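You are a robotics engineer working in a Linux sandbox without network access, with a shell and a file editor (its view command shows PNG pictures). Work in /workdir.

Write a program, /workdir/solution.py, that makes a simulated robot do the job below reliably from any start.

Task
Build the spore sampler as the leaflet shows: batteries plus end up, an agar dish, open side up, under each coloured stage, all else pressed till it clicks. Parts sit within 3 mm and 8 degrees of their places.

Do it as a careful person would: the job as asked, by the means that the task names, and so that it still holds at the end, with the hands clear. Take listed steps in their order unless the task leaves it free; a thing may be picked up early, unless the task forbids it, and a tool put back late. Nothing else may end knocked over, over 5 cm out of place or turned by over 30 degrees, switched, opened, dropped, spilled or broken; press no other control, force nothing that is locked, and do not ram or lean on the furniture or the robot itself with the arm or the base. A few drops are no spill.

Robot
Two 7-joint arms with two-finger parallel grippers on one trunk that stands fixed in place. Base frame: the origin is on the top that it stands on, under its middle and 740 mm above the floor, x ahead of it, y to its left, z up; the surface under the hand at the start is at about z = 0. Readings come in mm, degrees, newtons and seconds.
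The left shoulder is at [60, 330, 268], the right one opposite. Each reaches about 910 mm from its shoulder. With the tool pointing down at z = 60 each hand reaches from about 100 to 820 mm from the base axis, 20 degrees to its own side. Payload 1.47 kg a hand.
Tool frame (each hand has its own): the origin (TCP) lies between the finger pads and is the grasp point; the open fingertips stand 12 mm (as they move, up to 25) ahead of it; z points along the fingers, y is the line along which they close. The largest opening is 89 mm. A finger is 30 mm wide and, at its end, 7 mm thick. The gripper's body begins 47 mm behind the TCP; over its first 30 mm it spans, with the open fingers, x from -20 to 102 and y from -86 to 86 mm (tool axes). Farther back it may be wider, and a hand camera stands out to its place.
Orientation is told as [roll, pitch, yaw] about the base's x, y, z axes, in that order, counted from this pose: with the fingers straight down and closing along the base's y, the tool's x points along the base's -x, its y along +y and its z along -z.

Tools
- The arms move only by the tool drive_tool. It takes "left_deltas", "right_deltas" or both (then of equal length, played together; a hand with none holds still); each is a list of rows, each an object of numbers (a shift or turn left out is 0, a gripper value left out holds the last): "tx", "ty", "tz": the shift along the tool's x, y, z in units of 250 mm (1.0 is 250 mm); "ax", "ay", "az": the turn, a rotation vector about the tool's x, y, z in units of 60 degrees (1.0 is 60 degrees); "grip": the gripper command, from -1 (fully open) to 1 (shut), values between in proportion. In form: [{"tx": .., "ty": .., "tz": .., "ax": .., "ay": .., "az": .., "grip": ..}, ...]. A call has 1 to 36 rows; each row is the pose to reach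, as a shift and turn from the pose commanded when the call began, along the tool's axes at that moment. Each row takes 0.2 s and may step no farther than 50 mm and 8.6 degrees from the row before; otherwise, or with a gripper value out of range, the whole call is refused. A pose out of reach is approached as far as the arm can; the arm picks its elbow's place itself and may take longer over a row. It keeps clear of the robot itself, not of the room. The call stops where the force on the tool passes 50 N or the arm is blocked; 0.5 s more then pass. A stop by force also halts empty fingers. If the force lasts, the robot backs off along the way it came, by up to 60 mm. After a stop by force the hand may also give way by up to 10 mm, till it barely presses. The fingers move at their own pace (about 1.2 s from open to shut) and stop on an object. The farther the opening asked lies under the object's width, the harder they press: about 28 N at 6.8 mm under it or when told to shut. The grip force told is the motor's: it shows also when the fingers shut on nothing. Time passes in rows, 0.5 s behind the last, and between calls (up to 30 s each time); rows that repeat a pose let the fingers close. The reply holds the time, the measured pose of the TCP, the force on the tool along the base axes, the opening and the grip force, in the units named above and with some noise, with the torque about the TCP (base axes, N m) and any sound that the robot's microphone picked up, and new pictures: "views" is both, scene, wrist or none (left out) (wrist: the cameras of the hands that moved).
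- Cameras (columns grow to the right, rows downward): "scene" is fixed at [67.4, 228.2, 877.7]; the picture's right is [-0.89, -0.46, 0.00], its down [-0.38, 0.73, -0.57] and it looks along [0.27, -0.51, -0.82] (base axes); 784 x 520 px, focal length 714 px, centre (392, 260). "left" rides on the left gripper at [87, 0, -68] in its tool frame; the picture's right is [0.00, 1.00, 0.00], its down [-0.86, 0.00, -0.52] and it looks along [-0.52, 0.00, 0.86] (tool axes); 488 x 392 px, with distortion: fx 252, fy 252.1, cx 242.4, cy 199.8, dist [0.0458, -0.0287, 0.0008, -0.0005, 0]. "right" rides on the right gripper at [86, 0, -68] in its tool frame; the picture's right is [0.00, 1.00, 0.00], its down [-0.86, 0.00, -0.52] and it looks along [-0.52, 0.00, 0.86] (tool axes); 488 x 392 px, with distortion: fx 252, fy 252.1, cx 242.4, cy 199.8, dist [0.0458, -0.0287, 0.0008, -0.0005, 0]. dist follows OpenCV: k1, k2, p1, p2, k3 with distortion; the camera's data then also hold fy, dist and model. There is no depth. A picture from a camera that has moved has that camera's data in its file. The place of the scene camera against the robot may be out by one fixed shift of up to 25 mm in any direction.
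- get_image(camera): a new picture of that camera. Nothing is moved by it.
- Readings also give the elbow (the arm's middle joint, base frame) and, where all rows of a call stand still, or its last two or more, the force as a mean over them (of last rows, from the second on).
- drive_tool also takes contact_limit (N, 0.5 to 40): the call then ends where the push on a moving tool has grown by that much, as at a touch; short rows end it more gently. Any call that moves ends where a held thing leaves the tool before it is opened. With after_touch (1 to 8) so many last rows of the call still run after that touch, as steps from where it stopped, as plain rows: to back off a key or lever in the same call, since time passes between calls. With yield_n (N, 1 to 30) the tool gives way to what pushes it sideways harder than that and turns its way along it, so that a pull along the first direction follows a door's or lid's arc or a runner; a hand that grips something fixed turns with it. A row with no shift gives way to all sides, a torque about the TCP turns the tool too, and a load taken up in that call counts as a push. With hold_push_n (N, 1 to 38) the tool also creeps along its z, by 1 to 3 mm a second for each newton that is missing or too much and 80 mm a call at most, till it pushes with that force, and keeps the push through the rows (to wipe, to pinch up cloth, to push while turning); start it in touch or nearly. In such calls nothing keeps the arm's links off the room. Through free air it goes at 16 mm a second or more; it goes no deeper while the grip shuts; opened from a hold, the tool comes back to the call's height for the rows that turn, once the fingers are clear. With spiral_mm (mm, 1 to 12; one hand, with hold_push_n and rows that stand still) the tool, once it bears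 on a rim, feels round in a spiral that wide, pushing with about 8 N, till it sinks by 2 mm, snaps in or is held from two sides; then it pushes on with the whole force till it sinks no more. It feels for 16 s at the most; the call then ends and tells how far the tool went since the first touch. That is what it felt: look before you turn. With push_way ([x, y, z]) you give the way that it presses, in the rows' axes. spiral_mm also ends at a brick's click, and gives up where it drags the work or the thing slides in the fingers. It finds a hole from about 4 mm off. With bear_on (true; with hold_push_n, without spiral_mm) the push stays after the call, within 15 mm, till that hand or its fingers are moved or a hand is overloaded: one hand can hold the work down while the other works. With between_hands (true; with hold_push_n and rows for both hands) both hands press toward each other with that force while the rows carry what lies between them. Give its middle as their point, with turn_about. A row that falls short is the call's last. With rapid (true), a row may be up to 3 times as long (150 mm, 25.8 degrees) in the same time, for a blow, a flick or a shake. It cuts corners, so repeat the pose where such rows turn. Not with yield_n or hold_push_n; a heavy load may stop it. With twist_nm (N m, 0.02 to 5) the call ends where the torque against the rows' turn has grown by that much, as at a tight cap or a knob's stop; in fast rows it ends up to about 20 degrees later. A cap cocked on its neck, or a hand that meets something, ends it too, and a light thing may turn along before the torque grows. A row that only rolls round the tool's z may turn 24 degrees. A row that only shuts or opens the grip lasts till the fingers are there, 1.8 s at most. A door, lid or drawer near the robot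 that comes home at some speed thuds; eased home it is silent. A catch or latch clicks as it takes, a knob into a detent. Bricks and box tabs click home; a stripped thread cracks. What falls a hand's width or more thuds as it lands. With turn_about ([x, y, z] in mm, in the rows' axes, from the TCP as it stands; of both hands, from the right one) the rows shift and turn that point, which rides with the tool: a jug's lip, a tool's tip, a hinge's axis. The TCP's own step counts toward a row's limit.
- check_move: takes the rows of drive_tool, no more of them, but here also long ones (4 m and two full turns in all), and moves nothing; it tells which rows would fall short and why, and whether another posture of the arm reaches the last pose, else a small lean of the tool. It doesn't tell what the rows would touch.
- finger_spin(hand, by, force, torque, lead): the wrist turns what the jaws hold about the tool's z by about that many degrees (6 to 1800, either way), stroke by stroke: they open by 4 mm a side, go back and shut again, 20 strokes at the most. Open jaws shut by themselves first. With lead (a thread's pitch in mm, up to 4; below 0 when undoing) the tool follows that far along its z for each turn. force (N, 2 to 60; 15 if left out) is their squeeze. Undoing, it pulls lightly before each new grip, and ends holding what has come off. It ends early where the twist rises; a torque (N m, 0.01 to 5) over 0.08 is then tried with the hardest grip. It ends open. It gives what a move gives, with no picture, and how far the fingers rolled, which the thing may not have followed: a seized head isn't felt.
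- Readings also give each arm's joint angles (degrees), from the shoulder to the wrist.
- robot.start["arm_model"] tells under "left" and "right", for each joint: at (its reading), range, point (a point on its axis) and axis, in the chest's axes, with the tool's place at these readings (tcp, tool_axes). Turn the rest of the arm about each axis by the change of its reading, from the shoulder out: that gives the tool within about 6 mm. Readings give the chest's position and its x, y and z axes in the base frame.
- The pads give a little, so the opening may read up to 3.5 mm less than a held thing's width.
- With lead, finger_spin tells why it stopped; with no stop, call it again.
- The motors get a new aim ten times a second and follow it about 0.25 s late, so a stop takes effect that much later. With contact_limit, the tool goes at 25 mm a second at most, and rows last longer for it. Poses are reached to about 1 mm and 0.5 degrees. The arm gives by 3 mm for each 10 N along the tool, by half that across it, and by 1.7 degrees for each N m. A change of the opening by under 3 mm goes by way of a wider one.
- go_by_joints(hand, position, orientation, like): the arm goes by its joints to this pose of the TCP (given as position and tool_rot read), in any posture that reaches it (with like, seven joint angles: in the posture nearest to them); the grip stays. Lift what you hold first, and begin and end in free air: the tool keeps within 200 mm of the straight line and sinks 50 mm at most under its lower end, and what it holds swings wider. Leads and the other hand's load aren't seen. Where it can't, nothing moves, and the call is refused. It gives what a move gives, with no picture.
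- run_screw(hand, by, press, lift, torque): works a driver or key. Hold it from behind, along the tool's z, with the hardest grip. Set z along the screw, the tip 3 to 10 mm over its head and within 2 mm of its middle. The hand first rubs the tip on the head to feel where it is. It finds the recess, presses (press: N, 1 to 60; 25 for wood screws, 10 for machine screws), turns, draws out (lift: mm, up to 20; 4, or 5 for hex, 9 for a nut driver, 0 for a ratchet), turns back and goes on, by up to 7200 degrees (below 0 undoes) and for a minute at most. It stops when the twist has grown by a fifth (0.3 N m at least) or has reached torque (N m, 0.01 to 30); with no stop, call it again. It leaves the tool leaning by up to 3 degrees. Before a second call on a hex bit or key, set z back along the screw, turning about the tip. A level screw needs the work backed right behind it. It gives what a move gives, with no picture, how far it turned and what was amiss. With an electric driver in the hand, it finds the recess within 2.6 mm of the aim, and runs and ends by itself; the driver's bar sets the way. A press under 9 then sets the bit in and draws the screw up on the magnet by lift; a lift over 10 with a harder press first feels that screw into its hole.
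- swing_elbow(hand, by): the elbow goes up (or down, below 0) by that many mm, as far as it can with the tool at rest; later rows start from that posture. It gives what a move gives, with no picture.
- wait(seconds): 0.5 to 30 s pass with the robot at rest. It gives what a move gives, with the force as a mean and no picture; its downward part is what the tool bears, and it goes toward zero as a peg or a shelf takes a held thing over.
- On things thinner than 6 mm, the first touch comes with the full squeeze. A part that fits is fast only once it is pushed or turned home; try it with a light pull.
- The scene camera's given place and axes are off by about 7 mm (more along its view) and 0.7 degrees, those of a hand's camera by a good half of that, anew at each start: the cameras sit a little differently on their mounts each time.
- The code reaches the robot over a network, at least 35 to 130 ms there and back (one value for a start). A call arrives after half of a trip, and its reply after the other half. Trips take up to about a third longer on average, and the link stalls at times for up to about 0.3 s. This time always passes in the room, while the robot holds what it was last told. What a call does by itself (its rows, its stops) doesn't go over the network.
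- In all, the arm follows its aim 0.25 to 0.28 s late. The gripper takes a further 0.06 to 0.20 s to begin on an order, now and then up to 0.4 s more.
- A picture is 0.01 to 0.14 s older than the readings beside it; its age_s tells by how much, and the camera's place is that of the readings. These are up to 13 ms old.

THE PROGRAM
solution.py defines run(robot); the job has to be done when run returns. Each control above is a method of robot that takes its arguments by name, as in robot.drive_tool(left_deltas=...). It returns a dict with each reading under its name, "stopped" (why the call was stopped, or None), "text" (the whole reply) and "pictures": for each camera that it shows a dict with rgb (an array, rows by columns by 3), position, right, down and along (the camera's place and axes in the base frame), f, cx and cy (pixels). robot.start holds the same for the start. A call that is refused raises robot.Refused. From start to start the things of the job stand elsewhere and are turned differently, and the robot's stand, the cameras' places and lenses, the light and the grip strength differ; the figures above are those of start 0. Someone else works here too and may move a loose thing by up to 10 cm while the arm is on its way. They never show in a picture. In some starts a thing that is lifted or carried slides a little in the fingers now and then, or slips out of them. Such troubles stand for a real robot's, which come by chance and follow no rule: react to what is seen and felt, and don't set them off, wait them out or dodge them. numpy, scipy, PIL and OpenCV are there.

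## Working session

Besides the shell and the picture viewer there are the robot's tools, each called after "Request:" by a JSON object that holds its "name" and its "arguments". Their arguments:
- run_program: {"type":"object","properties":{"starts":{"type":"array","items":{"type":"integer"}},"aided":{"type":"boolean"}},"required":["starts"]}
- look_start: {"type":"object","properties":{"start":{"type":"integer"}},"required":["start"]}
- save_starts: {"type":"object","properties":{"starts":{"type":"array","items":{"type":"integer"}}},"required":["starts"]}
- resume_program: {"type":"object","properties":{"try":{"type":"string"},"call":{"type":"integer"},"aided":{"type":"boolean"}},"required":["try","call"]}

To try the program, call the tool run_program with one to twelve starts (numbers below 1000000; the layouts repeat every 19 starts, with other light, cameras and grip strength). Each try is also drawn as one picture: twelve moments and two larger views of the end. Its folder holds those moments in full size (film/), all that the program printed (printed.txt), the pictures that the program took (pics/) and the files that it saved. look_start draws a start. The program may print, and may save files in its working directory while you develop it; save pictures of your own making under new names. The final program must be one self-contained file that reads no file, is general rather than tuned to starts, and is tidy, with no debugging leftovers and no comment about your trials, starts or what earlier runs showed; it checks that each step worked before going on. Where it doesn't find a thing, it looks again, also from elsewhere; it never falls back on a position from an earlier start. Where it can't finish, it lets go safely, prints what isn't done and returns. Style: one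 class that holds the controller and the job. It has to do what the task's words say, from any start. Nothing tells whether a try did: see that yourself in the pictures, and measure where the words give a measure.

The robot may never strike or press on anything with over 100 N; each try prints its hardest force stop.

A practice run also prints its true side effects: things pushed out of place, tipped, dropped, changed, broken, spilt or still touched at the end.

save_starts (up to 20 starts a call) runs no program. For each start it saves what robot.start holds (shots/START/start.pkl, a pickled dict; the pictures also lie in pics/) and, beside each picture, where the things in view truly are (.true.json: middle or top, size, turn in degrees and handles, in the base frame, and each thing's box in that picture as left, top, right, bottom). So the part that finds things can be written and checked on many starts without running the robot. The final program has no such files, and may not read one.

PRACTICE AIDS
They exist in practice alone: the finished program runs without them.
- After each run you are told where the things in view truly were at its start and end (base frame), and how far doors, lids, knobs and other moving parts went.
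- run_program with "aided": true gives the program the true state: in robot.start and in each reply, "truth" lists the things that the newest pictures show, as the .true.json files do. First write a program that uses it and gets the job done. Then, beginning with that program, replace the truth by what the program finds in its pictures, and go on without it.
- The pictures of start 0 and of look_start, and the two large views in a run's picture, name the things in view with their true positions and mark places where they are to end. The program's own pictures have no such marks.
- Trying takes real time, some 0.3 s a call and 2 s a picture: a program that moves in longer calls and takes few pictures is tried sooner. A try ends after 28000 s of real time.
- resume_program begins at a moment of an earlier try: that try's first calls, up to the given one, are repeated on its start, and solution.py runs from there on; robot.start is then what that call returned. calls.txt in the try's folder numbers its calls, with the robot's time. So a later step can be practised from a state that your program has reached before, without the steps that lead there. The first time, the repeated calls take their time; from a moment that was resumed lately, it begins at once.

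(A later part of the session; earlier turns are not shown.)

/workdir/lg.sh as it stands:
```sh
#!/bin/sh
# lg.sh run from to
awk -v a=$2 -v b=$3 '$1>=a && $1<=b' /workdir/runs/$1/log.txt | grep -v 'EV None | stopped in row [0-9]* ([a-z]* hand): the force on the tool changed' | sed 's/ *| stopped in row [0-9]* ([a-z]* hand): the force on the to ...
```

```bash
cd /workdir; ./lg.sh 012_start2 0 216 | grep -v 'sight v\|plan \|EV snap' | awk '/step h/{if($0!~/snap/ && $5>4.5) next}1' | sed 's/ like [0-9.]*//; s/xy //' | cut -c1-135 | head -90
```

```text
2 2s start 2
2 2s == cover
11 18s grip True w 42.9 at [331.8 -257.4 36.7]
15 22s held v2 battery cover [393.1 -145.2 134.8] tilt 0.2 match 0.60 change [-0.3 0.4 0.0] 0.2 deg
17 26s held v3 battery cover [393.2 -145.6 65.9] tilt 0.3 match 0.67 change [-0.2 0.1 0.0] 0.1 deg
20 29s down h 7.2 [392.1 -146.3] F [0.6 -0.5 0.5] T [0.0 0.01 -0.04] []
24 32s step h 3.3 [392.2 -146.2] F [0.4 -0.1 0.2] T [-0.04 -0.03 -0.01] []
25 33s step h 3.4 [392.2 -146.3] F [0.4 0.4 1.0] T [0.02 0.0 0.0] []
26 34s step h 3.3 [392.1 -146.2] F [-0.3 -1.3 0.5] T [-0.01 0.02 -0.01] []
27 35s step h 2.0 [392.2 -146.0] F [0.5 0.7 0.4] T [0.01 -0.01 0.02] []
28 36s step h 1.4 [392.2 -146.2] F [0.7 0.2 1.0] T [-0.01 0.01 0.0] []
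29 37s step h 1.4 [392.1 -146.1] F [1.5 0.7 0.6] T [0.03 -0.02 0.05] []
30 37s step h 1.2 [392.2 -146.2] F [0.4 -0.3 2.1] T [0.01 -0.01 -0.01] []
31 38s step h 0.1 [392.3 -145.9] F [0.6 1.4 3.3] T [0.01 -0.02 -0.03] ['snap']
32 39s rest h 0.1 [392.4 -145.9] F [0.5 0.9 4.4] T [0.06 -0.02 0.01] ['snap']
33 41s opened h -0.5 [392.2 -145.9] F [-0.3 0.4 0.5] T [0.01 -0.01 -0.01] ['snap']
35 42s after battery cover [393.2 -145.8 55.0] tilt 0.1 match 1.00 off [0.2 -0.0 0.1] ['snap']
35 42s == purple
43 53s grip True w 55.2 at [364.0 116.7 34.9]
46 56s held v7 purple stage [392.9 -74.7 134.5] tilt 0.1 match 0.65 ERR[-0.1 0.3 -0.0] tilt0 change [-0.9 0.5 0.0] 0.1 deg
50 62s held v8 purple stage [392.8 -75.2 65.1] tilt 0.2 match 0.64 ERR[-0.2 0.8 -0.4] tilt0 change [0.7 0.0 0.0] 0.1 deg
55 67s down h 6.8 [392.5 -74.0] F [0.4 0.1 -0.5] T [-0.01 0.02 0.01] []
58 69s step h 3.6 [392.5 -73.9] F [0.4 -0.5 -1.6] T [0.03 0.02 0.03] []
59 70s step h 3.7 [392.5 -73.9] F [0.8 0.0 -1.4] T [0.02 -0.01 0.0] []
60 71s step h 2.8 [392.5 -74.2] F [0.2 -0.3 -1.9] T [0.0 -0.01 -0.01] []
61 72s step h 2.7 [392.4 -74.0] F [1.2 -1.2 -1.0] T [-0.01 -0.02 -0.03] []
62 72s step h 1.9 [392.6 -74.6] F [0.1 -0.3 -0.7] T [-0.05 -0.06 -0.02] []
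63 73s step h 1.9 [392.6 -74.5] F [1.8 -1.3 -0.1] T [-0.05 -0.02 0.03] []
64 74s step h 0.4 [392.9 -75.0] F [2.2 -3.2 -2.2] T [0.0 0.09 0.01] ['snap']
65 75s rest h 0.4 [392.9 -75.0] F [2.0 -2.7 -2.1] T [0.0 0.07 -0.01] ['snap']
66 77s opened h 0.2 [392.4 -74.4] F [0.4 -0.2 -0.9] T [-0.01 -0.02 -0.02] ['snap']
68 78s after purple stage [392.6 -74.6 55.4] tilt 1.2 match 0.72 ERR[-0.2 0.5 -0.1] tilt0 off [-0.1 0.0 0.5] ['snap']
68 78s == blue
78 91s grip True w 55.7 at [467.0 205.7 34.7]
81 94s held v12 blue stage [390.6 -76.4 157.4] tilt 0.4 match 0.41 ERR[-0.3 -0.3 0.9] tilt0 change [1.3 0.6 0.0] 0.4 deg
85 100s held v13 blue stage [394.0 -74.2 88.6] tilt 0.2 match 0.57 ERR[-0.0 0.7 0.1] tilt1 change [-1.0 -0.0 0.0] 0.0 deg
88 104s down h 7.2 [392.9 -75.1] F [0.5 1.4 0.0] T [0.04 0.03 -0.01] []
92 107s step h 4.4 [393.1 -74.8] F [-0.3 0.2 -0.4] T [-0.05 0.0 0.0] []
93 108s step h 2.8 [393.2 -75.0] F [0.3 0.1 -0.2] T [0.01 -0.01 0.02] []
94 108s step h 3.0 [393.1 -74.9] F [0.1 0.9 -0.1] T [0.0 -0.02 -0.02] []
95 109s step h 1.8 [393.2 -75.0] F [-0.3 0.7 -0.1] T [-0.02 0.06 0.02] []
96 110s step h 1.9 [393.2 -75.0] F [0.7 0.2 -0.1] T [0.0 0.02 -0.02] []
97 111s step h 1.4 [393.3 -75.2] F [0.3 0.5 1.6] T [-0.01 -0.01 0.01] []
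98 112s step h 1.3 [392.5 -75.0] F [0.5 0.2 0.7] T [-0.01 -0.03 -0.01] []
99 112s step h 0.4 [393.1 -74.9] F [0.6 0.1 2.2] T [0.03 0.0 0.01] ['snap']
100 114s rest h 0.4 [393.1 -74.9] F [1.0 0.8 2.0] T [0.01 0.02 0.01] ['snap']
101 115s opened h -0.7 [393.0 -74.7] F [-0.2 0.2 0.6] T [0.0 0.01 0.01] ['snap']
103 116s after blue stage [392.2 -75.2 77.6] tilt 1.6 match 0.68 ERR[-0.6 0.1 0.1] tilt0 off [-0.4 -0.6 0.7] ['snap']
103 116s == green
111 127s grip True w 55.5 at [482.8 115.8 34.6]
114 130s held v17 green stage [391.6 -75.2 179.3] tilt 0.2 match 0.41 ERR[-0.4 -0.1 0.8] tilt0 change [0.5 0.6 0.0] 0.3 deg
116 134s held v18 green stage [392.9 -74.9 110.1] tilt 0.3 match 0.59 ERR[-0.1 0.2 0.6] tilt0 change [0.1 0.1 0.0] 0.1 deg
119 138s down h 6.7 [394.2 -73.9] F [0.2 0.7 1.2] T [-0.02 -0.03 0.01] []
122 140s step h 4.2 [394.1 -74.0] F [-0.5 -0.4 0.4] T [0.02 0.0 -0.02] []
123 141s step h 4.3 [394.1 -74.0] F [0.4 0.4 0.8] T [-0.02 0.0 -0.03] []
124 142s step h 3.2 [393.7 -74.2] F [0.0 -0.3 0.1] T [0.01 0.04 0.02] []
125 143s step h 3.1 [393.6 -74.2] F [-0.6 -1.2 0.7] T [-0.02 0.05 0.0] []
126 144s step h 1.9 [393.8 -74.2] F [-0.1 0.0 0.1] T [-0.02 -0.02 -0.05] []
127 144s step h 1.9 [393.8 -74.2] F [0.3 0.1 1.3] T [-0.04 0.04 0.02] []
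128 145s step h 1.6 [394.0 -74.4] F [-0.1 0.3 1.9] T [-0.03 0.05 0.02] []
129 146s step h 1.5 [393.9 -74.4] F [-1.0 0.8 3.3] T [0.01 -0.01 0.0] []
130 147s step h 0.5 [393.3 -74.6] F [-2.0 1.5 4.6] T [0.03 0.06 0.04] ['snap']
131 148s rest h 0.5 [393.3 -74.6] F [-0.6 1.3 3.0] T [0.05 0.1 0.03] ['snap']
132 150s opened h 0.5 [393.2 -74.5] F [0.1 0.4 1.4] T [0.01 0.02 0.03] ['snap']
134 151s after green stage [392.2 -75.0 99.8] tilt 2.1 match 0.69 ERR[-0.4 0.2 0.2] tilt0 off [-0.7 -0.5 0.9] ['snap']
134 151s == yellow
143 162s grip True w 55.2 at [253.0 -6.7 34.7]
146 165s held v22 yellow stage [393.0 -74.2 200.9] tilt 0.3 match 0.55 ERR[0.1 0.9 -0.6] tilt0 change [-0.0 0.3 0.0] 0.1 deg
148 169s held v23 yellow stage [392.4 -74.4 131.5] tilt 0.2 match 0.57 ERR[-0.5 0.5 -0.0] tilt0 change [0.3 0.4 0.0] 0.1 deg
151 173s down h 6.6 [393.5 -74.6] F [-0.3 -0.3 1.3] T [0.01 0.0 0.01] []
156 177s step h 3.2 [393.0 -74.5] F [0.5 1.0 0.3] T [0.01 0.01 0.01] []
157 178s step h 3.2 [394.0 -74.9] F [-0.9 0.9 0.6] T [0.04 0.01 0.0] []
158 179s step h 2.8 [393.8 -74.8] F [-0.7 1.2 0.4] T [0.0 -0.02 0.01] []
159 179s step h 1.6 [393.8 -74.8] F [0.1 0.5 1.0] T [-0.02 -0.02 0.0] []
160 180s step h 1.6 [393.8 -74.8] F [-0.8 1.1 0.6] T [-0.03 -0.01 -0.01] []
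161 181s step h 1.5 [393.8 -74.9] F [-0.3 0.8 2.2] T [-0.03 0.0 -0.02] []
162 182s step h 0.4 [393.5 -74.8] F [-1.2 1.3 3.3] T [0.0 0.05 0.01] ['snap' 'pop']
163 183s rest h 0.4 [393.6 -74.9] F [-0.8 1.2 3.1] T [-0.05 0.09 -0.05] ['snap' 'pop']
164 184s opened h -0.7 [393.4 -74.7] F [0.8 0.6 0.8] T [0.0 0.0 0.01] ['snap' 'pop']
166 186s after yellow stage [393.1 -74.5 121.0] tilt 0.2 match 0.75 ERR[0.1 0.5 -0.5] tilt0 off [0.4 0.0 0.0] ['snap' 'pop']
166 186s == red
175 203s grip True w 55.0 at [212.3 193.4 34.8]
178 206s held v27 red stage [392.5 -72.8 221.4] tilt 0.5 match 0.55 ERR[-0.5 1.1 -2.1] tilt0 change [-2.1 0.6 1.4] 0.7 deg
182 212s held v28 red stage [393.0 -75.4 153.4] tilt 0.2 match 0.50 ERR[-1.0 1.6 -2.1] tilt1 change [-0.4 -0.0 -0.0] 0.1 deg
187 217s down h 6.9 [393.6 -77.4] F [0.5 -0.3 -1.1] T [0.01 0.02 0.0] []
191 220s step h 4.2 [393.7 -77.8] F [0.8 -0.5 -0.4] T [-0.01 -0.02 0.01] []
192 221s step h 3.1 [393.7 -77.6] F [-0.2 0.4 -1.3] T [0.02 0.01 0.0] []
193 222s step h 3.2 [393.7 -77.6] F [0.4 -0.6 -0.7] T [-0.02 -0.03 0.02] []
194 223s step h 2.5 [393.7 -77.4] F [1.1 0.8 0.4] T [0.02 0.02 0.05] []
195 224s step h 1.7 [393.7 -77.4] F [-0.2 1.5 0.1] T [0.15 0.03 -0.01] []
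```

```bash
cd /workdir; ./lg.sh 012_start6 0 216 | grep -v 'sight v\|plan \|EV snap' | awk '/step h/{if($0!~/snap/ && $5>4.5) next}1' | sed 's/ like [0-9.]*//; s/xy //; s/.snap./s/g; s/.pop./p/g' | cut -c1-135 | head -125
```

```text
2 2s start 6
2 2s == purple
13 19s grip True w 55.4 at [279.6 -201.7 35.3]
16 21s held v2 purple stage [394.4 -124.0 134.9] tilt 0.2 match 0.69 ERR[0.3 -0.1 -0.6] tilt0 change [-0.7 -1.2 0.0] 0.1 deg
18 25s held v3 purple stage [393.4 -125.3 65.5] tilt 0.1 match 0.66 ERR[0.4 -0.3 -0.0] tilt0 change [0.9 0.4 0.0] 0.1 deg
23 30s down h 7.1 [393.5 -124.5] F [2.3 0.1 0.2] T [0.0 -0.02 0.03] []
28 35s step h 3.6 [393.2 -124.2] F [1.1 0.2 -0.1] T [0.02 0.02 0.03] []
29 36s step h 2.5 [393.0 -124.3] F [0.5 -0.5 -0.5] T [-0.01 0.03 0.0] []
30 36s step h 2.4 [393.0 -124.3] F [0.9 -0.8 -0.1] T [-0.03 -0.02 0.01] []
31 37s step h 1.5 [393.2 -124.2] F [1.2 -1.6 0.6] T [-0.07 -0.02 -0.01] []
32 38s step h 1.4 [393.2 -124.3] F [-0.1 -1.1 0.4] T [-0.01 0.03 -0.01] []
33 39s step h 1.2 [393.2 -124.5] F [0.1 0.2 2.5] T [0.0 -0.03 0.02] []
34 40s step h 1.2 [393.2 -124.5] F [0.8 -0.3 2.5] T [-0.04 -0.01 -0.01] []
35 40s step h 0.3 [393.1 -124.9] F [0.0 0.1 2.6] T [0.0 -0.03 0.04] [s]
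36 42s rest h 0.3 [393.1 -124.9] F [0.3 -0.7 3.7] T [-0.02 0.01 0.0] [s]
37 43s opened h -0.8 [393.2 -123.9] F [0.9 -0.1 1.6] T [0.01 0.03 0.03] [s]
39 44s after purple stage [393.8 -124.9 54.9] tilt 0.7 match 0.85 ERR[0.7 0.1 -0.6] tilt0 off [-0.1 -0.1 0.0] [s]
39 44s == blue
51 61s grip True w 55.7 at [540.4 156.0 31.5]
55 67s held v7 blue stage [395.4 -124.0 157.2] tilt 0.2 match 0.54 ERR[0.5 -0.0 -1.3] tilt0 change [0.4 0.4 0.0] 0.1 deg
59 73s held v8 blue stage [393.0 -124.6 87.3] tilt 0.3 match 0.52 ERR[0.0 -0.7 -1.2] tilt0 change [-0.3 0.1 -0.0] 0.1 deg
64 78s down h 7.1 [393.5 -124.5] F [-1.7 0.0 0.4] T [-0.05 -0.01 -0.01] []
69 83s step h 3.5 [393.3 -124.4] F [0.0 -0.2 0.7] T [0.0 0.02 0.02] []
70 83s step h 3.4 [393.8 -123.6] F [-0.7 -0.7 -0.3] T [0.01 0.02 0.05] []
71 84s step h 3.5 [393.8 -123.6] F [-1.0 -0.2 -0.8] T [0.03 0.01 0.01] []
72 85s step h 2.1 [393.2 -124.5] F [-0.3 -0.3 -0.7] T [0.02 0.0 0.05] []
73 86s step h 1.4 [393.6 -125.1] F [-2.4 -0.9 0.4] T [0.0 0.05 0.01] []
74 87s step h 1.3 [393.6 -125.0] F [-3.7 -0.3 0.4] T [0.01 0.06 -0.01] []
75 88s step h 1.0 [393.6 -125.1] F [-2.3 0.5 1.8] T [0.0 0.05 0.0] []
76 88s step h 0.9 [393.6 -124.9] F [-2.8 -2.0 2.1] T [-0.09 0.03 0.04] []
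77 89s step h -0.2 [393.0 -124.8] F [-2.5 -1.2 3.4] T [-0.08 0.03 -0.01] [s]
78 91s rest h -0.2 [393.0 -124.8] F [-2.5 -0.4 3.5] T [-0.06 0.03 -0.02] [s]
79 91s side h -0.2 [393.0 -124.8] F [-3.5 -1.5 3.1] T [-0.05 -0.01 0.02] [s]
80 92s side h -0.2 [393.0 -124.8] F [-4.6 -0.3 2.7] T [-0.09 0.0 0.03] [s]
81 93s EVp| None w 55.7
81 93s side h -0.3 [394.0 -124.7] F [-4.6 -1.1 4.1] T [-0.03 0.02 0.03] [s p]
82 94s back h -0.3 [393.9 -124.7] F [-3.8 -0.9 3.0] T [-0.05 0.01 0.01] [s p]
83 95s step h -0.4 [393.8 -124.7] F [-2.5 -0.9 3.9] T [-0.04 0.02 -0.04] [s p]
84 96s step h -0.4 [393.8 -124.7] F [-1.9 -0.3 5.6] T [-0.03 0.03 0.0] [s p]
85 96s step h -0.4 [393.9 -124.7] F [-4.2 1.3 7.7] T [0.01 0.02 -0.01] [s p]
86 97s step h -0.4 [393.9 -124.7] F [-3.3 0.6 9.4] T [0.05 0.04 -0.02] [s p]
87 98s step h -0.4 [393.9 -124.7] F [-3.1 1.7 11.0] T [0.04 0.08 -0.03] [s p]
88 99s step h -0.4 [393.9 -124.8] F [-6.6 3.7 13.5] T [0.1 0.08 -0.01] [s p]
89 100s step h -0.4 [393.9 -124.8] F [-5.2 3.8 14.2] T [0.1 0.13 -0.01] [s p]
90 101s step h -0.4 [394.0 -124.9] F [-4.9 4.7 16.1] T [0.13 0.14 0.0] [s p]
91 102s step h -0.8 [394.0 -124.9] F [-5.9 5.0 16.8] T [0.11 0.18 -0.07] [s p]
92 102s step h -1.1 [394.3 -125.1] F [-6.1 4.8 17.3] T [0.17 0.14 -0.09] [s p]
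93 103s step h -3.8 [394.0 -124.9] F [-5.1 4.1 15.5] T [0.12 0.12 -0.14] [s p]
94 104s step h -3.8 [394.1 -124.9] F [-6.2 4.0 16.2] T [0.09 0.11 -0.05] [s p]
95 105s step h -3.8 [394.1 -125.0] F [-6.2 5.7 18.0] T [0.16 0.16 -0.08] [s p]
96 106s step h -3.9 [394.1 -125.0] F [-6.6 6.4 19.0] T [0.16 0.18 -0.11] [s p]
97 106s step h -4.0 [394.1 -125.1] F [-7.2 6.9 21.6] T [0.18 0.2 -0.08] [s p]
99 109s pull h -4.0 [394.1 -125.1] F [-3.4 1.4 11.7] T [0.11 0.11 -0.04] [s p]
104 116s EVp| None w 55.9
104 116s regrip h -5.4 [394.3 -124.8] F [-2.2 2.5 5.4] T [0.06 0.04 0.0] [s p s p]
105 116s step h -5.4 [394.3 -124.8] F [-2.4 2.9 7.8] T [0.06 0.04 0.04] [s p s p s]
106 117s EVp| None w 55.9
107 118s pull h -0.1 [393.5 -124.4] F [-0.8 -1.1 -0.2] T [-0.02 0.01 0.02] [s p s p s p]
109 120s step h -1.4 [393.6 -124.6] F [-0.6 -0.5 -0.3] T [0.04 0.0 -0.01] [s p s p s p]
110 121s step h -1.5 [393.6 -124.6] F [-0.5 -0.3 -1.8] T [-0.01 0.0 0.01] [s p s p s p]
111 122s step h -3.4 [393.5 -124.4] F [-1.3 -0.2 -0.9] T [-0.04 -0.02 0.0] [s p s p s p]
112 122s step h -3.6 [393.5 -124.4] F [-1.1 -0.5 -1.4] T [-0.01 0.0 -0.04] [s p s p s p]
113 123s step h -4.3 [393.9 -124.8] F [-1.7 0.3 1.1] T [0.0 0.01 -0.01] [s p s p s p]
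114 124s step h -4.5 [393.9 -124.8] F [-0.3 0.4 3.1] T [0.05 0.02 0.01] [s p s p s p]
115 125s step h -5.2 [393.8 -124.2] F [-2.4 2.0 4.4] T [0.0 0.03 0.03] [s p s p s p s]
116 127s opened h -5.2 [393.8 -124.2] F [-0.3 -0.5 0.6] T [0.0 0.01 -0.04] [s p s p s p s]
118 129s after blue stage [393.5 -125.0 76.3] tilt 0.4 match 0.70 ERR[0.5 0.0 -1.2] tilt0 off [-0.1 0.0 -0.4] [s p s p s p 
118 129s == meter
129 141s grip True w 18.5 at [304.6 -297.9 83.9]
132 144s held v13 flow meter [393.7 -56.5 121.7] tilt 0.3 match 0.66 ERR[0.9 0.5 0.1] tilt0 change [-0.4 0.6 0.0] 0.2 deg
134 148s held v14 flow meter [393.6 -56.1 60.6] tilt 0.2 match 0.75 ERR[0.7 0.0 -0.0] tilt0 change [-0.6 -0.1 0.0] 0.1 deg
139 154s down h 4.3 [393.0 -55.7] F [1.8 -0.6 1.5] T [0.0 -0.03 0.01] []
140 155s step h 4.2 [393.0 -55.6] F [0.8 0.7 -0.9] T [0.01 -0.01 0.01] []
141 156s step h 2.9 [393.0 -55.5] F [0.9 0.0 0.0] T [0.0 -0.02 0.05] []
142 156s step h 1.8 [392.9 -55.4] F [0.9 -0.5 0.5] T [-0.02 -0.01 -0.02] []
143 157s step h 1.9 [392.9 -55.4] F [1.1 -0.2 0.2] T [-0.01 0.0 0.01] []
144 158s step h 1.6 [393.1 -55.6] F [1.2 -0.2 2.7] T [-0.02 0.0 0.03] []
145 159s step h 1.5 [392.7 -55.3] F [2.2 -1.2 2.6] T [-0.01 -0.09 0.02] []
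146 160s step h 0.5 [393.0 -55.2] F [2.1 -0.7 2.5] T [-0.01 -0.01 0.02] [s]
147 161s rest h 0.5 [393.0 -55.2] F [2.0 -1.3 3.0] T [-0.02 -0.02 0.01] [s]
148 162s pull h 0.5 [392.9 -55.2] F [3.5 -2.7 1.0] T [-0.05 -0.03 0.06] [s]
149 163s pull h 0.5 [392.9 -55.2] F [4.1 -1.6 0.2] T [0.0 -0.01 0.02] [s]
150 164s pull h 0.5 [392.9 -55.2] F [3.3 -2.2 -0.8] T [-0.08 -0.07 0.05] [s]
151 164s pull h 0.4 [392.9 -55.2] F [2.8 -2.8 -2.4] T [-0.1 -0.03 0.06] [s]
152 165s pull h 0.5 [392.9 -55.2] F [4.1 -2.7 -5.7] T [-0.13 -0.12 0.03] [s]
153 166s EVp| None w 18.5
153 166s pull h 4.3 [392.7 -55.2] F [1.6 -0.3 0.0] T [-0.01 0.03 -0.05] [s p]
155 168s step h 0.7 [393.0 -55.6] F [0.8 0.4 4.5] T [0.08 0.02 0.02] [s p s]
156 169s step h 0.7 [393.0 -55.6] F [0.1 1.8 6.8] T [0.03 0.01 0.01] [s p s]
157 170s step h 0.7 [393.0 -55.6] F [-1.6 2.3 8.5] T [0.06 0.08 0.02] [s p s]
158 170s step h 0.7 [393.0 -55.6] F [-2.2 2.5 10.5] T [0.11 0.05 0.04] [s p s]
159 171s step h 0.6 [393.1 -55.6] F [-2.1 5.0 13.1] T [0.09 0.05 0.06] [s p s]
160 172s step h 0.6 [393.1 -55.6] F [-4.1 5.4 13.4] T [0.11 0.04 0.01] [s p s]
161 173s step h 0.6 [393.1 -55.6] F [-4.1 5.5 16.7] T [0.13 0.07 0.04] [s p s]
162 174s step h 0.6 [393.1 -55.6] F [-4.6 7.3 17.8] T [0.09 0.09 0.03] [s p s]
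163 175s step h 0.6 [393.2 -55.7] F [-5.7 7.5 21.2] T [0.15 0.17 0.01] [s p s]
164 176s opened h 0.4 [393.0 -55.5] F [0.9 0.1 -0.1] T [0.0 0.01 -0.02] [s p s]
166 177s after flow meter [393.3 -56.5 41.6] tilt 0.3 match 0.93 ERR[0.4 -0.3 -1.0] tilt0 off [-0.7 -0.9 -0.1] [s p s]
166 177s == cover
179 198s seek [184.1 -434.6 16.9] {'cover': 1}
187 208s found [18 21] battery cover [180.4 -444.8 6.0] tilt 8.8 match 0.83 cpu 2
187 208s seek done {}
196 226s grip True w 76.8 at [185.3 -447.5 32.5]
200 232s held v24 battery cover [393.9 -185.2 126.0] tilt 6.0 match 0.67 change [-4.8 -0.4 12.6] 5.9 deg
203 236s held v25 battery cover [393.3 -191.1 64.7] tilt 0.2 match 0.68 change [-3.6 0.2 3.0] 0.1 deg
210 255s EV None | stopped in row 9 (right hand): it sank and bears again or is held from two sides; the commanded pose is now t w 77.2
210 255s t: 254.7 left_position: [100.1 659.5 400.1] left_tool_rot: [0.0 -0.1 19.8] left_wrist_force: [-0.1 -0.9 -0.5] left_mean force:
210 255s push h -5.0 [393.3 -217.0] F [-1.1 -0.7 0.7] T [-0.01 -0.03 -0.01] []
211 256s opened h -5.0 [393.4 -217.0] F [-0.6 -0.8 -0.7] T [-0.01 0.01 0.0] []
213 257s after battery cover [393.2 -201.6 57.5] tilt 4.2 match 0.49 off [-0.2 -6.3 3.2] []
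```

```bash
cd /workdir; ./lg.sh 012_start3 0 160 | grep -v 'sight v\|plan \|EV snap\|held v' | awk '/step h/{if($0!~/snap/ && $5>2) next}1' | sed 's/ like [0-9.]*//; s/xy //; s/.snap./s/g; s/.pop./p/g' | cut -c1-125 | head -50; echo; ./lg.sh 012_start4 0 260 | grep -v 'sight v\|plan \| t: \|held v' | sed 's/ like [0-9.]*//; s/xy //; s/.snap./s/g; s/.pop./p/g' | cut -c1-135 | head -70; ./lg.sh 012_start2 195 216 | cut -c1-170 | tail -14
```

```text
2 2s start 3
2 2s == cover
13 21s grip True w 43.1 at [180.2 -135.8 33.9]
26 38s down h 5.0 [395.1 -46.6] F [0.8 0.0 -0.1] T [0.0 -0.04 0.0] []
27 39s opened h 5.0 [395.0 -46.6] F [0.9 0.4 1.0] T [0.02 0.01 0.01] []
40 52s step h 1.2 [394.0 -45.4] F [1.2 0.0 1.0] T [-0.03 -0.03 0.04] [s]
41 52s lifted h 9.7 [393.7 -45.3] F [-0.5 -0.6 -1.9] T [-0.01 0.01 0.01] [s]
44 56s after battery cover [393.7 -45.9 55.9] tilt 0.1 match 1.00 off [0.2 -0.2 0.7] [s]
44 56s == purple
54 69s grip True w 56.0 at [403.1 195.2 34.3]
64 84s down h 3.6 [393.9 25.3] F [-0.5 0.1 -0.5] T [0.01 0.0 -0.01] []
65 85s opened h 3.6 [393.9 25.3] F [-1.0 -0.2 0.2] T [0.0 -0.02 -0.01] []
77 97s step h 1.0 [393.6 25.2] F [0.0 0.7 -0.7] T [-0.02 -0.03 0.02] []
78 98s step h 1.2 [393.7 25.1] F [-0.3 0.9 0.7] T [0.02 0.0 0.0] []
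79 100s step h 0.3 [394.0 25.0] F [-0.4 1.1 1.9] T [0.01 -0.01 0.0] []
80 101s step h -0.5 [393.4 25.3] F [-0.8 -0.1 3.8] T [-0.01 0.06 -0.01] [s]
81 102s EV None | stopped in row 1 (left hand): the held thing left the tool; the commanded pose is now the measured one w 2.
81 102s lifted h 4.8 [392.7 26.0] F [1.0 0.9 0.5] T [-0.01 0.02 0.0] [s]
84 105s after purple stage [393.6 25.2 55.6] tilt 0.3 match 0.87 ERR[0.5 0.2 0.1] tilt0 off [0.1 0.1 0.5] [s]
84 105s == blue
95 125s grip True w 56.1 at [272.0 171.9 35.0]
107 141s down h 2.1 [394.0 23.5] F [-2.0 0.3 0.4] T [0.04 -0.02 0.01] []
108 142s opened h 2.8 [394.1 23.4] F [-0.4 1.3 1.0] T [-0.02 -0.02 0.02] []
119 153s step h 1.4 [394.6 24.9] F [0.3 0.3 0.0] T [0.01 0.03 0.02] []
120 154s step h 1.0 [394.7 25.1] F [-0.1 1.2 1.3] T [0.0 0.0 -0.01] []
121 155s step h 0.3 [393.8 24.3] F [-0.1 0.6 2.2] T [0.0 0.02 -0.01] []
122 156s step h -0.5 [393.7 24.3] F [0.1 -0.7 3.1] T [-0.01 0.04 0.02] [s]
123 158s EV None | stopped in row 1 (right hand): the held thing left the tool; the commanded pose is now the measured one w 
123 158s lifted h 4.5 [393.9 24.1] F [1.0 -0.1 0.1] T [0.0 0.05 0.01] [s]
126 160s after blue stage [393.9 25.1 76.9] tilt 1.2 match 0.66 ERR[0.6 0.1 -0.6] tilt0 off [0.5 -0.1 -0.1] [s]
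126 160s == green
136 172s grip True w 56.0 at [483.7 215.6 34.8]
146 187s down h 2.7 [393.5 23.5] F [0.2 -0.7 0.2] T [-0.01 -0.01 0.01] []
147 188s opened h 2.7 [393.5 23.5] F [-1.6 -0.7 0.9] T [-0.02 0.02 -0.03] []
156 198s step h 2.0 [392.4 25.2] F [-0.1 1.4 1.0] T [0.01 0.0 0.0] []
157 199s step h 1.4 [392.3 25.1] F [0.7 0.4 0.6] T [0.01 0.0 0.02] []
158 200s step h 0.8 [393.7 24.7] F [0.2 0.1 3.4] T [-0.04 0.08 -0.03] []
159 202s step h 0.0 [393.7 25.0] F [0.3 0.4 3.5] T [0.04 0.04 0.02] [s]
160 203s EV None | stopped in row 1 (right hand): the held thing left the tool; the commanded pose is now the measured one w 
160 203s lifted h 7.3 [392.8 24.6] F [-0.5 0.6 1.1] T [0.0 0.02 -0.02] [s]

2 2s start 4
2 2s == cover
13 20s grip True w 42.5 at [449.1 -245.1 37.9]
26 36s push h 4.0 [393.6 -48.4] F [-4.8 3.1 15.6] T [0.36 0.0 0.08] []
27 38s opened h 4.0 [393.5 -48.4] F [-0.3 0.0 0.4] T [-0.02 -0.02 -0.02] []
29 39s after battery cover [393.6 -46.7 56.4] tilt 0.3 match 1.00 off [0.3 -0.2 1.3] []
29 39s == purple
39 52s grip True w 55.8 at [384.2 193.1 34.9]
50 67s EVs| None w 55.3
50 67s push h -1.4 [392.9 24.8] F [-4.9 5.0 13.4] T [0.11 0.15 0.05] [s]
51 68s opened h -1.5 [392.9 24.9] F [-0.1 1.0 0.7] T [-0.01 0.03 -0.02] [s]
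53 70s after purple stage [393.3 24.3 55.0] tilt 0.2 match 0.81 ERR[0.3 -0.7 -0.5] tilt0 off [0.1 -0.1 -0.1] [s]
53 70s == blue
61 79s grip True w 55.5 at [467.8 304.2 35.2]
72 95s EVp| stopped in row 8 (left hand): it sank and bears again or is held from two sides; the commanded pose is now th w 55.5
72 95s push h -0.2 [392.2 25.0] F [-1.8 1.5 0.3] T [0.07 0.02 -0.01] [s p]
73 96s opened h -0.2 [392.3 24.9] F [-0.7 0.4 0.9] T [-0.01 0.01 0.0] [s p]
75 97s after blue stage [392.9 24.6 77.0] tilt 0.1 match 0.86 ERR[-0.1 -0.4 -0.5] tilt0 off [-0.0 0.2 -0.1] [s p]
75 97s == green
85 110s grip True w 55.9 at [482.4 214.6 33.4]
96 125s EVs| None w 55.9
96 125s push h -0.1 [392.1 24.4] F [-4.2 5.6 14.2] T [0.11 0.08 0.0] [s]
97 127s opened h -0.1 [392.0 24.6] F [0.1 0.5 0.8] T [0.05 0.01 0.01] [s]
99 128s after green stage [392.3 24.1 99.7] tilt 0.6 match 0.82 ERR[-0.6 -0.8 0.2] tilt0 off [-0.5 -0.0 0.6] [s]
99 128s == yellow
109 140s grip True w 55.4 at [378.0 304.3 34.0]
121 156s EVp| stopped in row 8 (left hand): it sank and bears again or is held from two sides; the commanded pose is now th w 55.4
121 156s push h 0.0 [392.1 25.3] F [1.3 -0.6 1.6] T [0.01 0.04 -0.04] [s p s]
122 157s opened h 0.0 [392.1 25.3] F [0.9 0.1 0.9] T [0.0 0.0 -0.01] [s p s]
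124 159s after yellow stage [393.0 24.7 120.8] tilt 0.3 match 0.87 ERR[-0.0 -0.4 -0.7] tilt0 off [0.6 0.9 -0.4] [s p s]
124 159s == red
135 178s grip True w 55.8 at [142.3 151.2 25.7]
149 195s EVppop | None w 55.3
149 195s push h -3.0 [393.8 26.0] F [-3.8 -2.7 11.8] T [-0.02 0.1 0.08] [s p p]
150 197s EVs| None w 65.5
150 197s opened h -3.0 [393.5 25.6] F [-0.2 -0.4 -0.3] T [-0.01 -0.01 0.01] [s p p s]
152 199s after red stage [393.6 25.1 142.4] tilt 0.1 match 0.70 ERR[0.6 0.1 -1.1] tilt0 off [-0.0 0.3 -0.6] [s p p s]
152 199s == cone
163 210s grip True w 19.5 at [242.9 83.4 63.2]
174 224s EVppop | None w 19.5
174 224s push h -0.5 [395.1 25.6] F [-2.5 -1.8 12.7] T [-0.07 0.09 0.02] [s p p]
175 226s EVssnap | None w 28.3
175 226s opened h -0.3 [394.9 25.5] F [0.7 0.5 -0.1] T [0.02 -0.02 -0.03] [s p p s s]
177 227s after inlet cone [393.8 25.1 165.0] tilt 0.0 match 0.80 ERR[0.8 0.1 -0.0] tilt0 off [-0.1 0.5 0.0] [s p p s s]
177 227s == cap
188 239s grip True w 27.1 at [248.4 -103.7 37.1]
200 256s EVppop | stopped in row 9 (right hand): it sank and bears again or is held from two sides; the commanded pose is now t w 27.1
200 256s push h -0.6 [393.5 25.6] F [-1.0 0.5 1.0] T [0.03 0.08 0.01] [s p p]
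201 257s EVssnaps| None w 36.1
201 257s opened h -0.4 [393.5 25.6] F [-1.4 1.6 -1.2] T [-0.01 0.01 -0.05] [s p p s s s]
203 258s after dust cap [393.7 25.3 192.2] tilt 1.5 match 0.86 ERR[-0.3 0.1 -2.0] tilt0 off [-0.2 0.5 0.3] [s p p s s s]
203 258s == meter
205 266s EVs| None w 64.7
214 275s grip True w 18.5 at [325.1 -245.2 84.6]
228 294s EVs| None w 18.5
228 294s push h -0.0 [393.6 94.6] F [-5.5 4.3 13.3] T [0.1 0.2 0.0] [s]
229 296s opened h -0.1 [393.5 94.6] F [0.8 -0.3 0.4] T [0.0 0.0 -0.02] [s]
231 298s after flow meter [393.0 92.9 41.7] tilt 0.1 match 0.90 ERR[0.1 -1.0 -0.9] tilt0 off [-0.4 -0.5 -0.2] [s]
198 226s step h 0.4 xy [394.1 -77.3] F [-1.5 1.0 1.0] T [0.06 0.02 -0.02] []
199 227s EV snap | None w 55.0
199 227s step h -0.8 xy [393.8 -77.2] F [-0.2 2.8 1.6] T [0.24 0.0 -0.03] ['snap']
200 228s rest h -1.0 xy [393.8 -77.0] F [-0.3 3.5 0.7] T [0.18 0.03 0.01] ['snap']
201 229s opened h -1.5 xy [393.4 -77.6] F [0.6 0.0 0.1] T [0.02 0.02 -0.01] ['snap']
203 231s after red stage [392.8 -75.0 141.8] tilt 0.7 like 0.63 match 0.60 ERR[-0.2 0.2 -1.7] tilt0 off [-0.1 -0.1 -1.1] ['snap']
203 231s == cone
203 231s plan inlet cone [182.4 110.7 7.6] tilt 15 right cost 2.4 lean 0 w 20 open 32 seat True cpu 0.2
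206 234s sight v30 inlet cone [181.9 110.7 7.6] tilt 15.4 like 0.55 match 0.70 ERR[-0.4 0.7 -0.2] tilt15 moved [-0.5 0.0 -0.0]
208 235s sight v31 inlet cone [182.0 110.6 7.6] tilt 15.4 like 0.49 match 0.61 ERR[-0.3 0.6 -0.2] tilt15 moved [0.1 -0.1 -0.0]
211 240s grip True w 19.8 at [168.0 110.8 58.9]
214 244s EV thud | stopped (right hand): the held thing left the tool; the commanded pose is now the measured one w 0.0
214 244s travel False right [393.6 -75.4 299.0] -> [392.9 -74.8 298.1] cpu 0.1
216 247s seek [393.6 -75.3 245.8] {'cone': 1}
```

View /workdir/runs/012_start4/film.png

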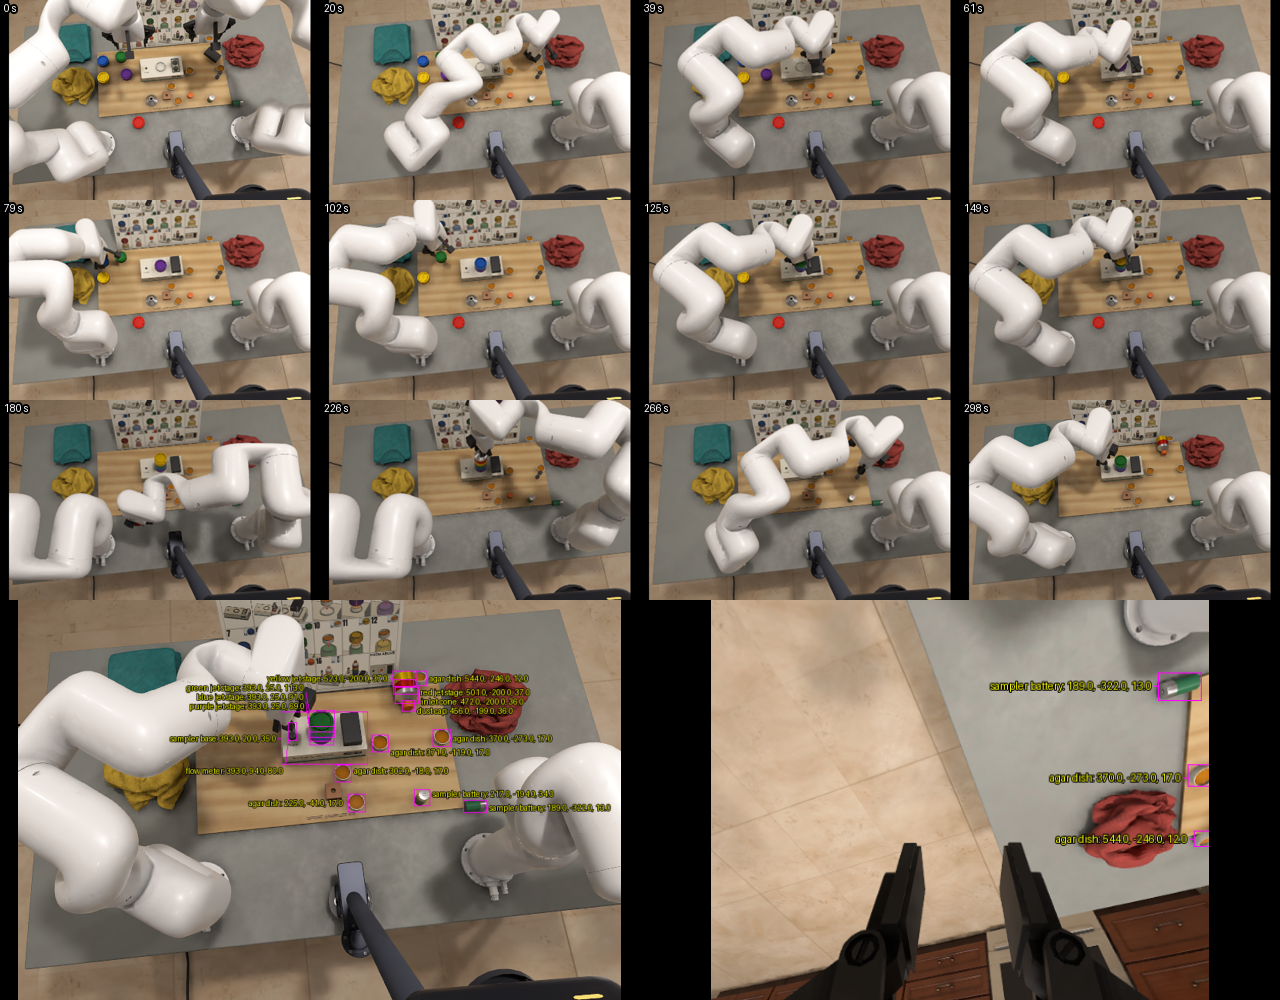

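```bash
cd /workdir; ls; wc -l src/*; cat build.sh; cat lg.sh; nproc
```

```text
__pycache__
ba0.py
build.sh
dev_collect.py
dev_tail.py
dims.py
exp_tail.py
fitbase.py
lg.sh
lib0.py
mock.py
mont.py
off.py
pics
rl.py
runs
shots
solution.py
src
start0
sub.py
t1.py
t10.py
t11.py
t12.py
t13.py
t14.py
t15.py
t16.py
t17.py
t18.py
t2.py
t20.py
t21.py
t22.py
t23.py
t24.py
t3.py
t4.py
t5.py
t6.py
t7.py
t8.py
t9.py
tmp
tools_mont.py
vis0.py
   27 src/10_head.py
   69 src/15_geom.py
  118 src/17_shapes.py
   81 src/18_kit.py
  123 src/20_motion.py
  180 src/30_vision.py
  201 src/35_find.py
  136 src/40_plan.py
  132 src/50_look.py
  249 src/60_job.py
 1316 total
#!/bin/sh
cd /workdir
if [ "$1" = final ]; then cat src/*.py > solution.py; else cat src/*.py dev_tail.py > solution.py; fi
python3 -m py_compile solution.py && wc -l solution.py
#!/bin/sh
# lg.sh run from to
awk -v a=$2 -v b=$3 '$1>=a && $1<=b' /workdir/runs/$1/log.txt | grep -v 'EV None | stopped in row [0-9]* ([a-z]* hand): the force on the tool changed' | sed 's/ *| stopped in row [0-9]* ([a-z]* hand): the force on the tool changed.*//; s/, / /g; s/  */ /g' | cut -c1-160
2
```

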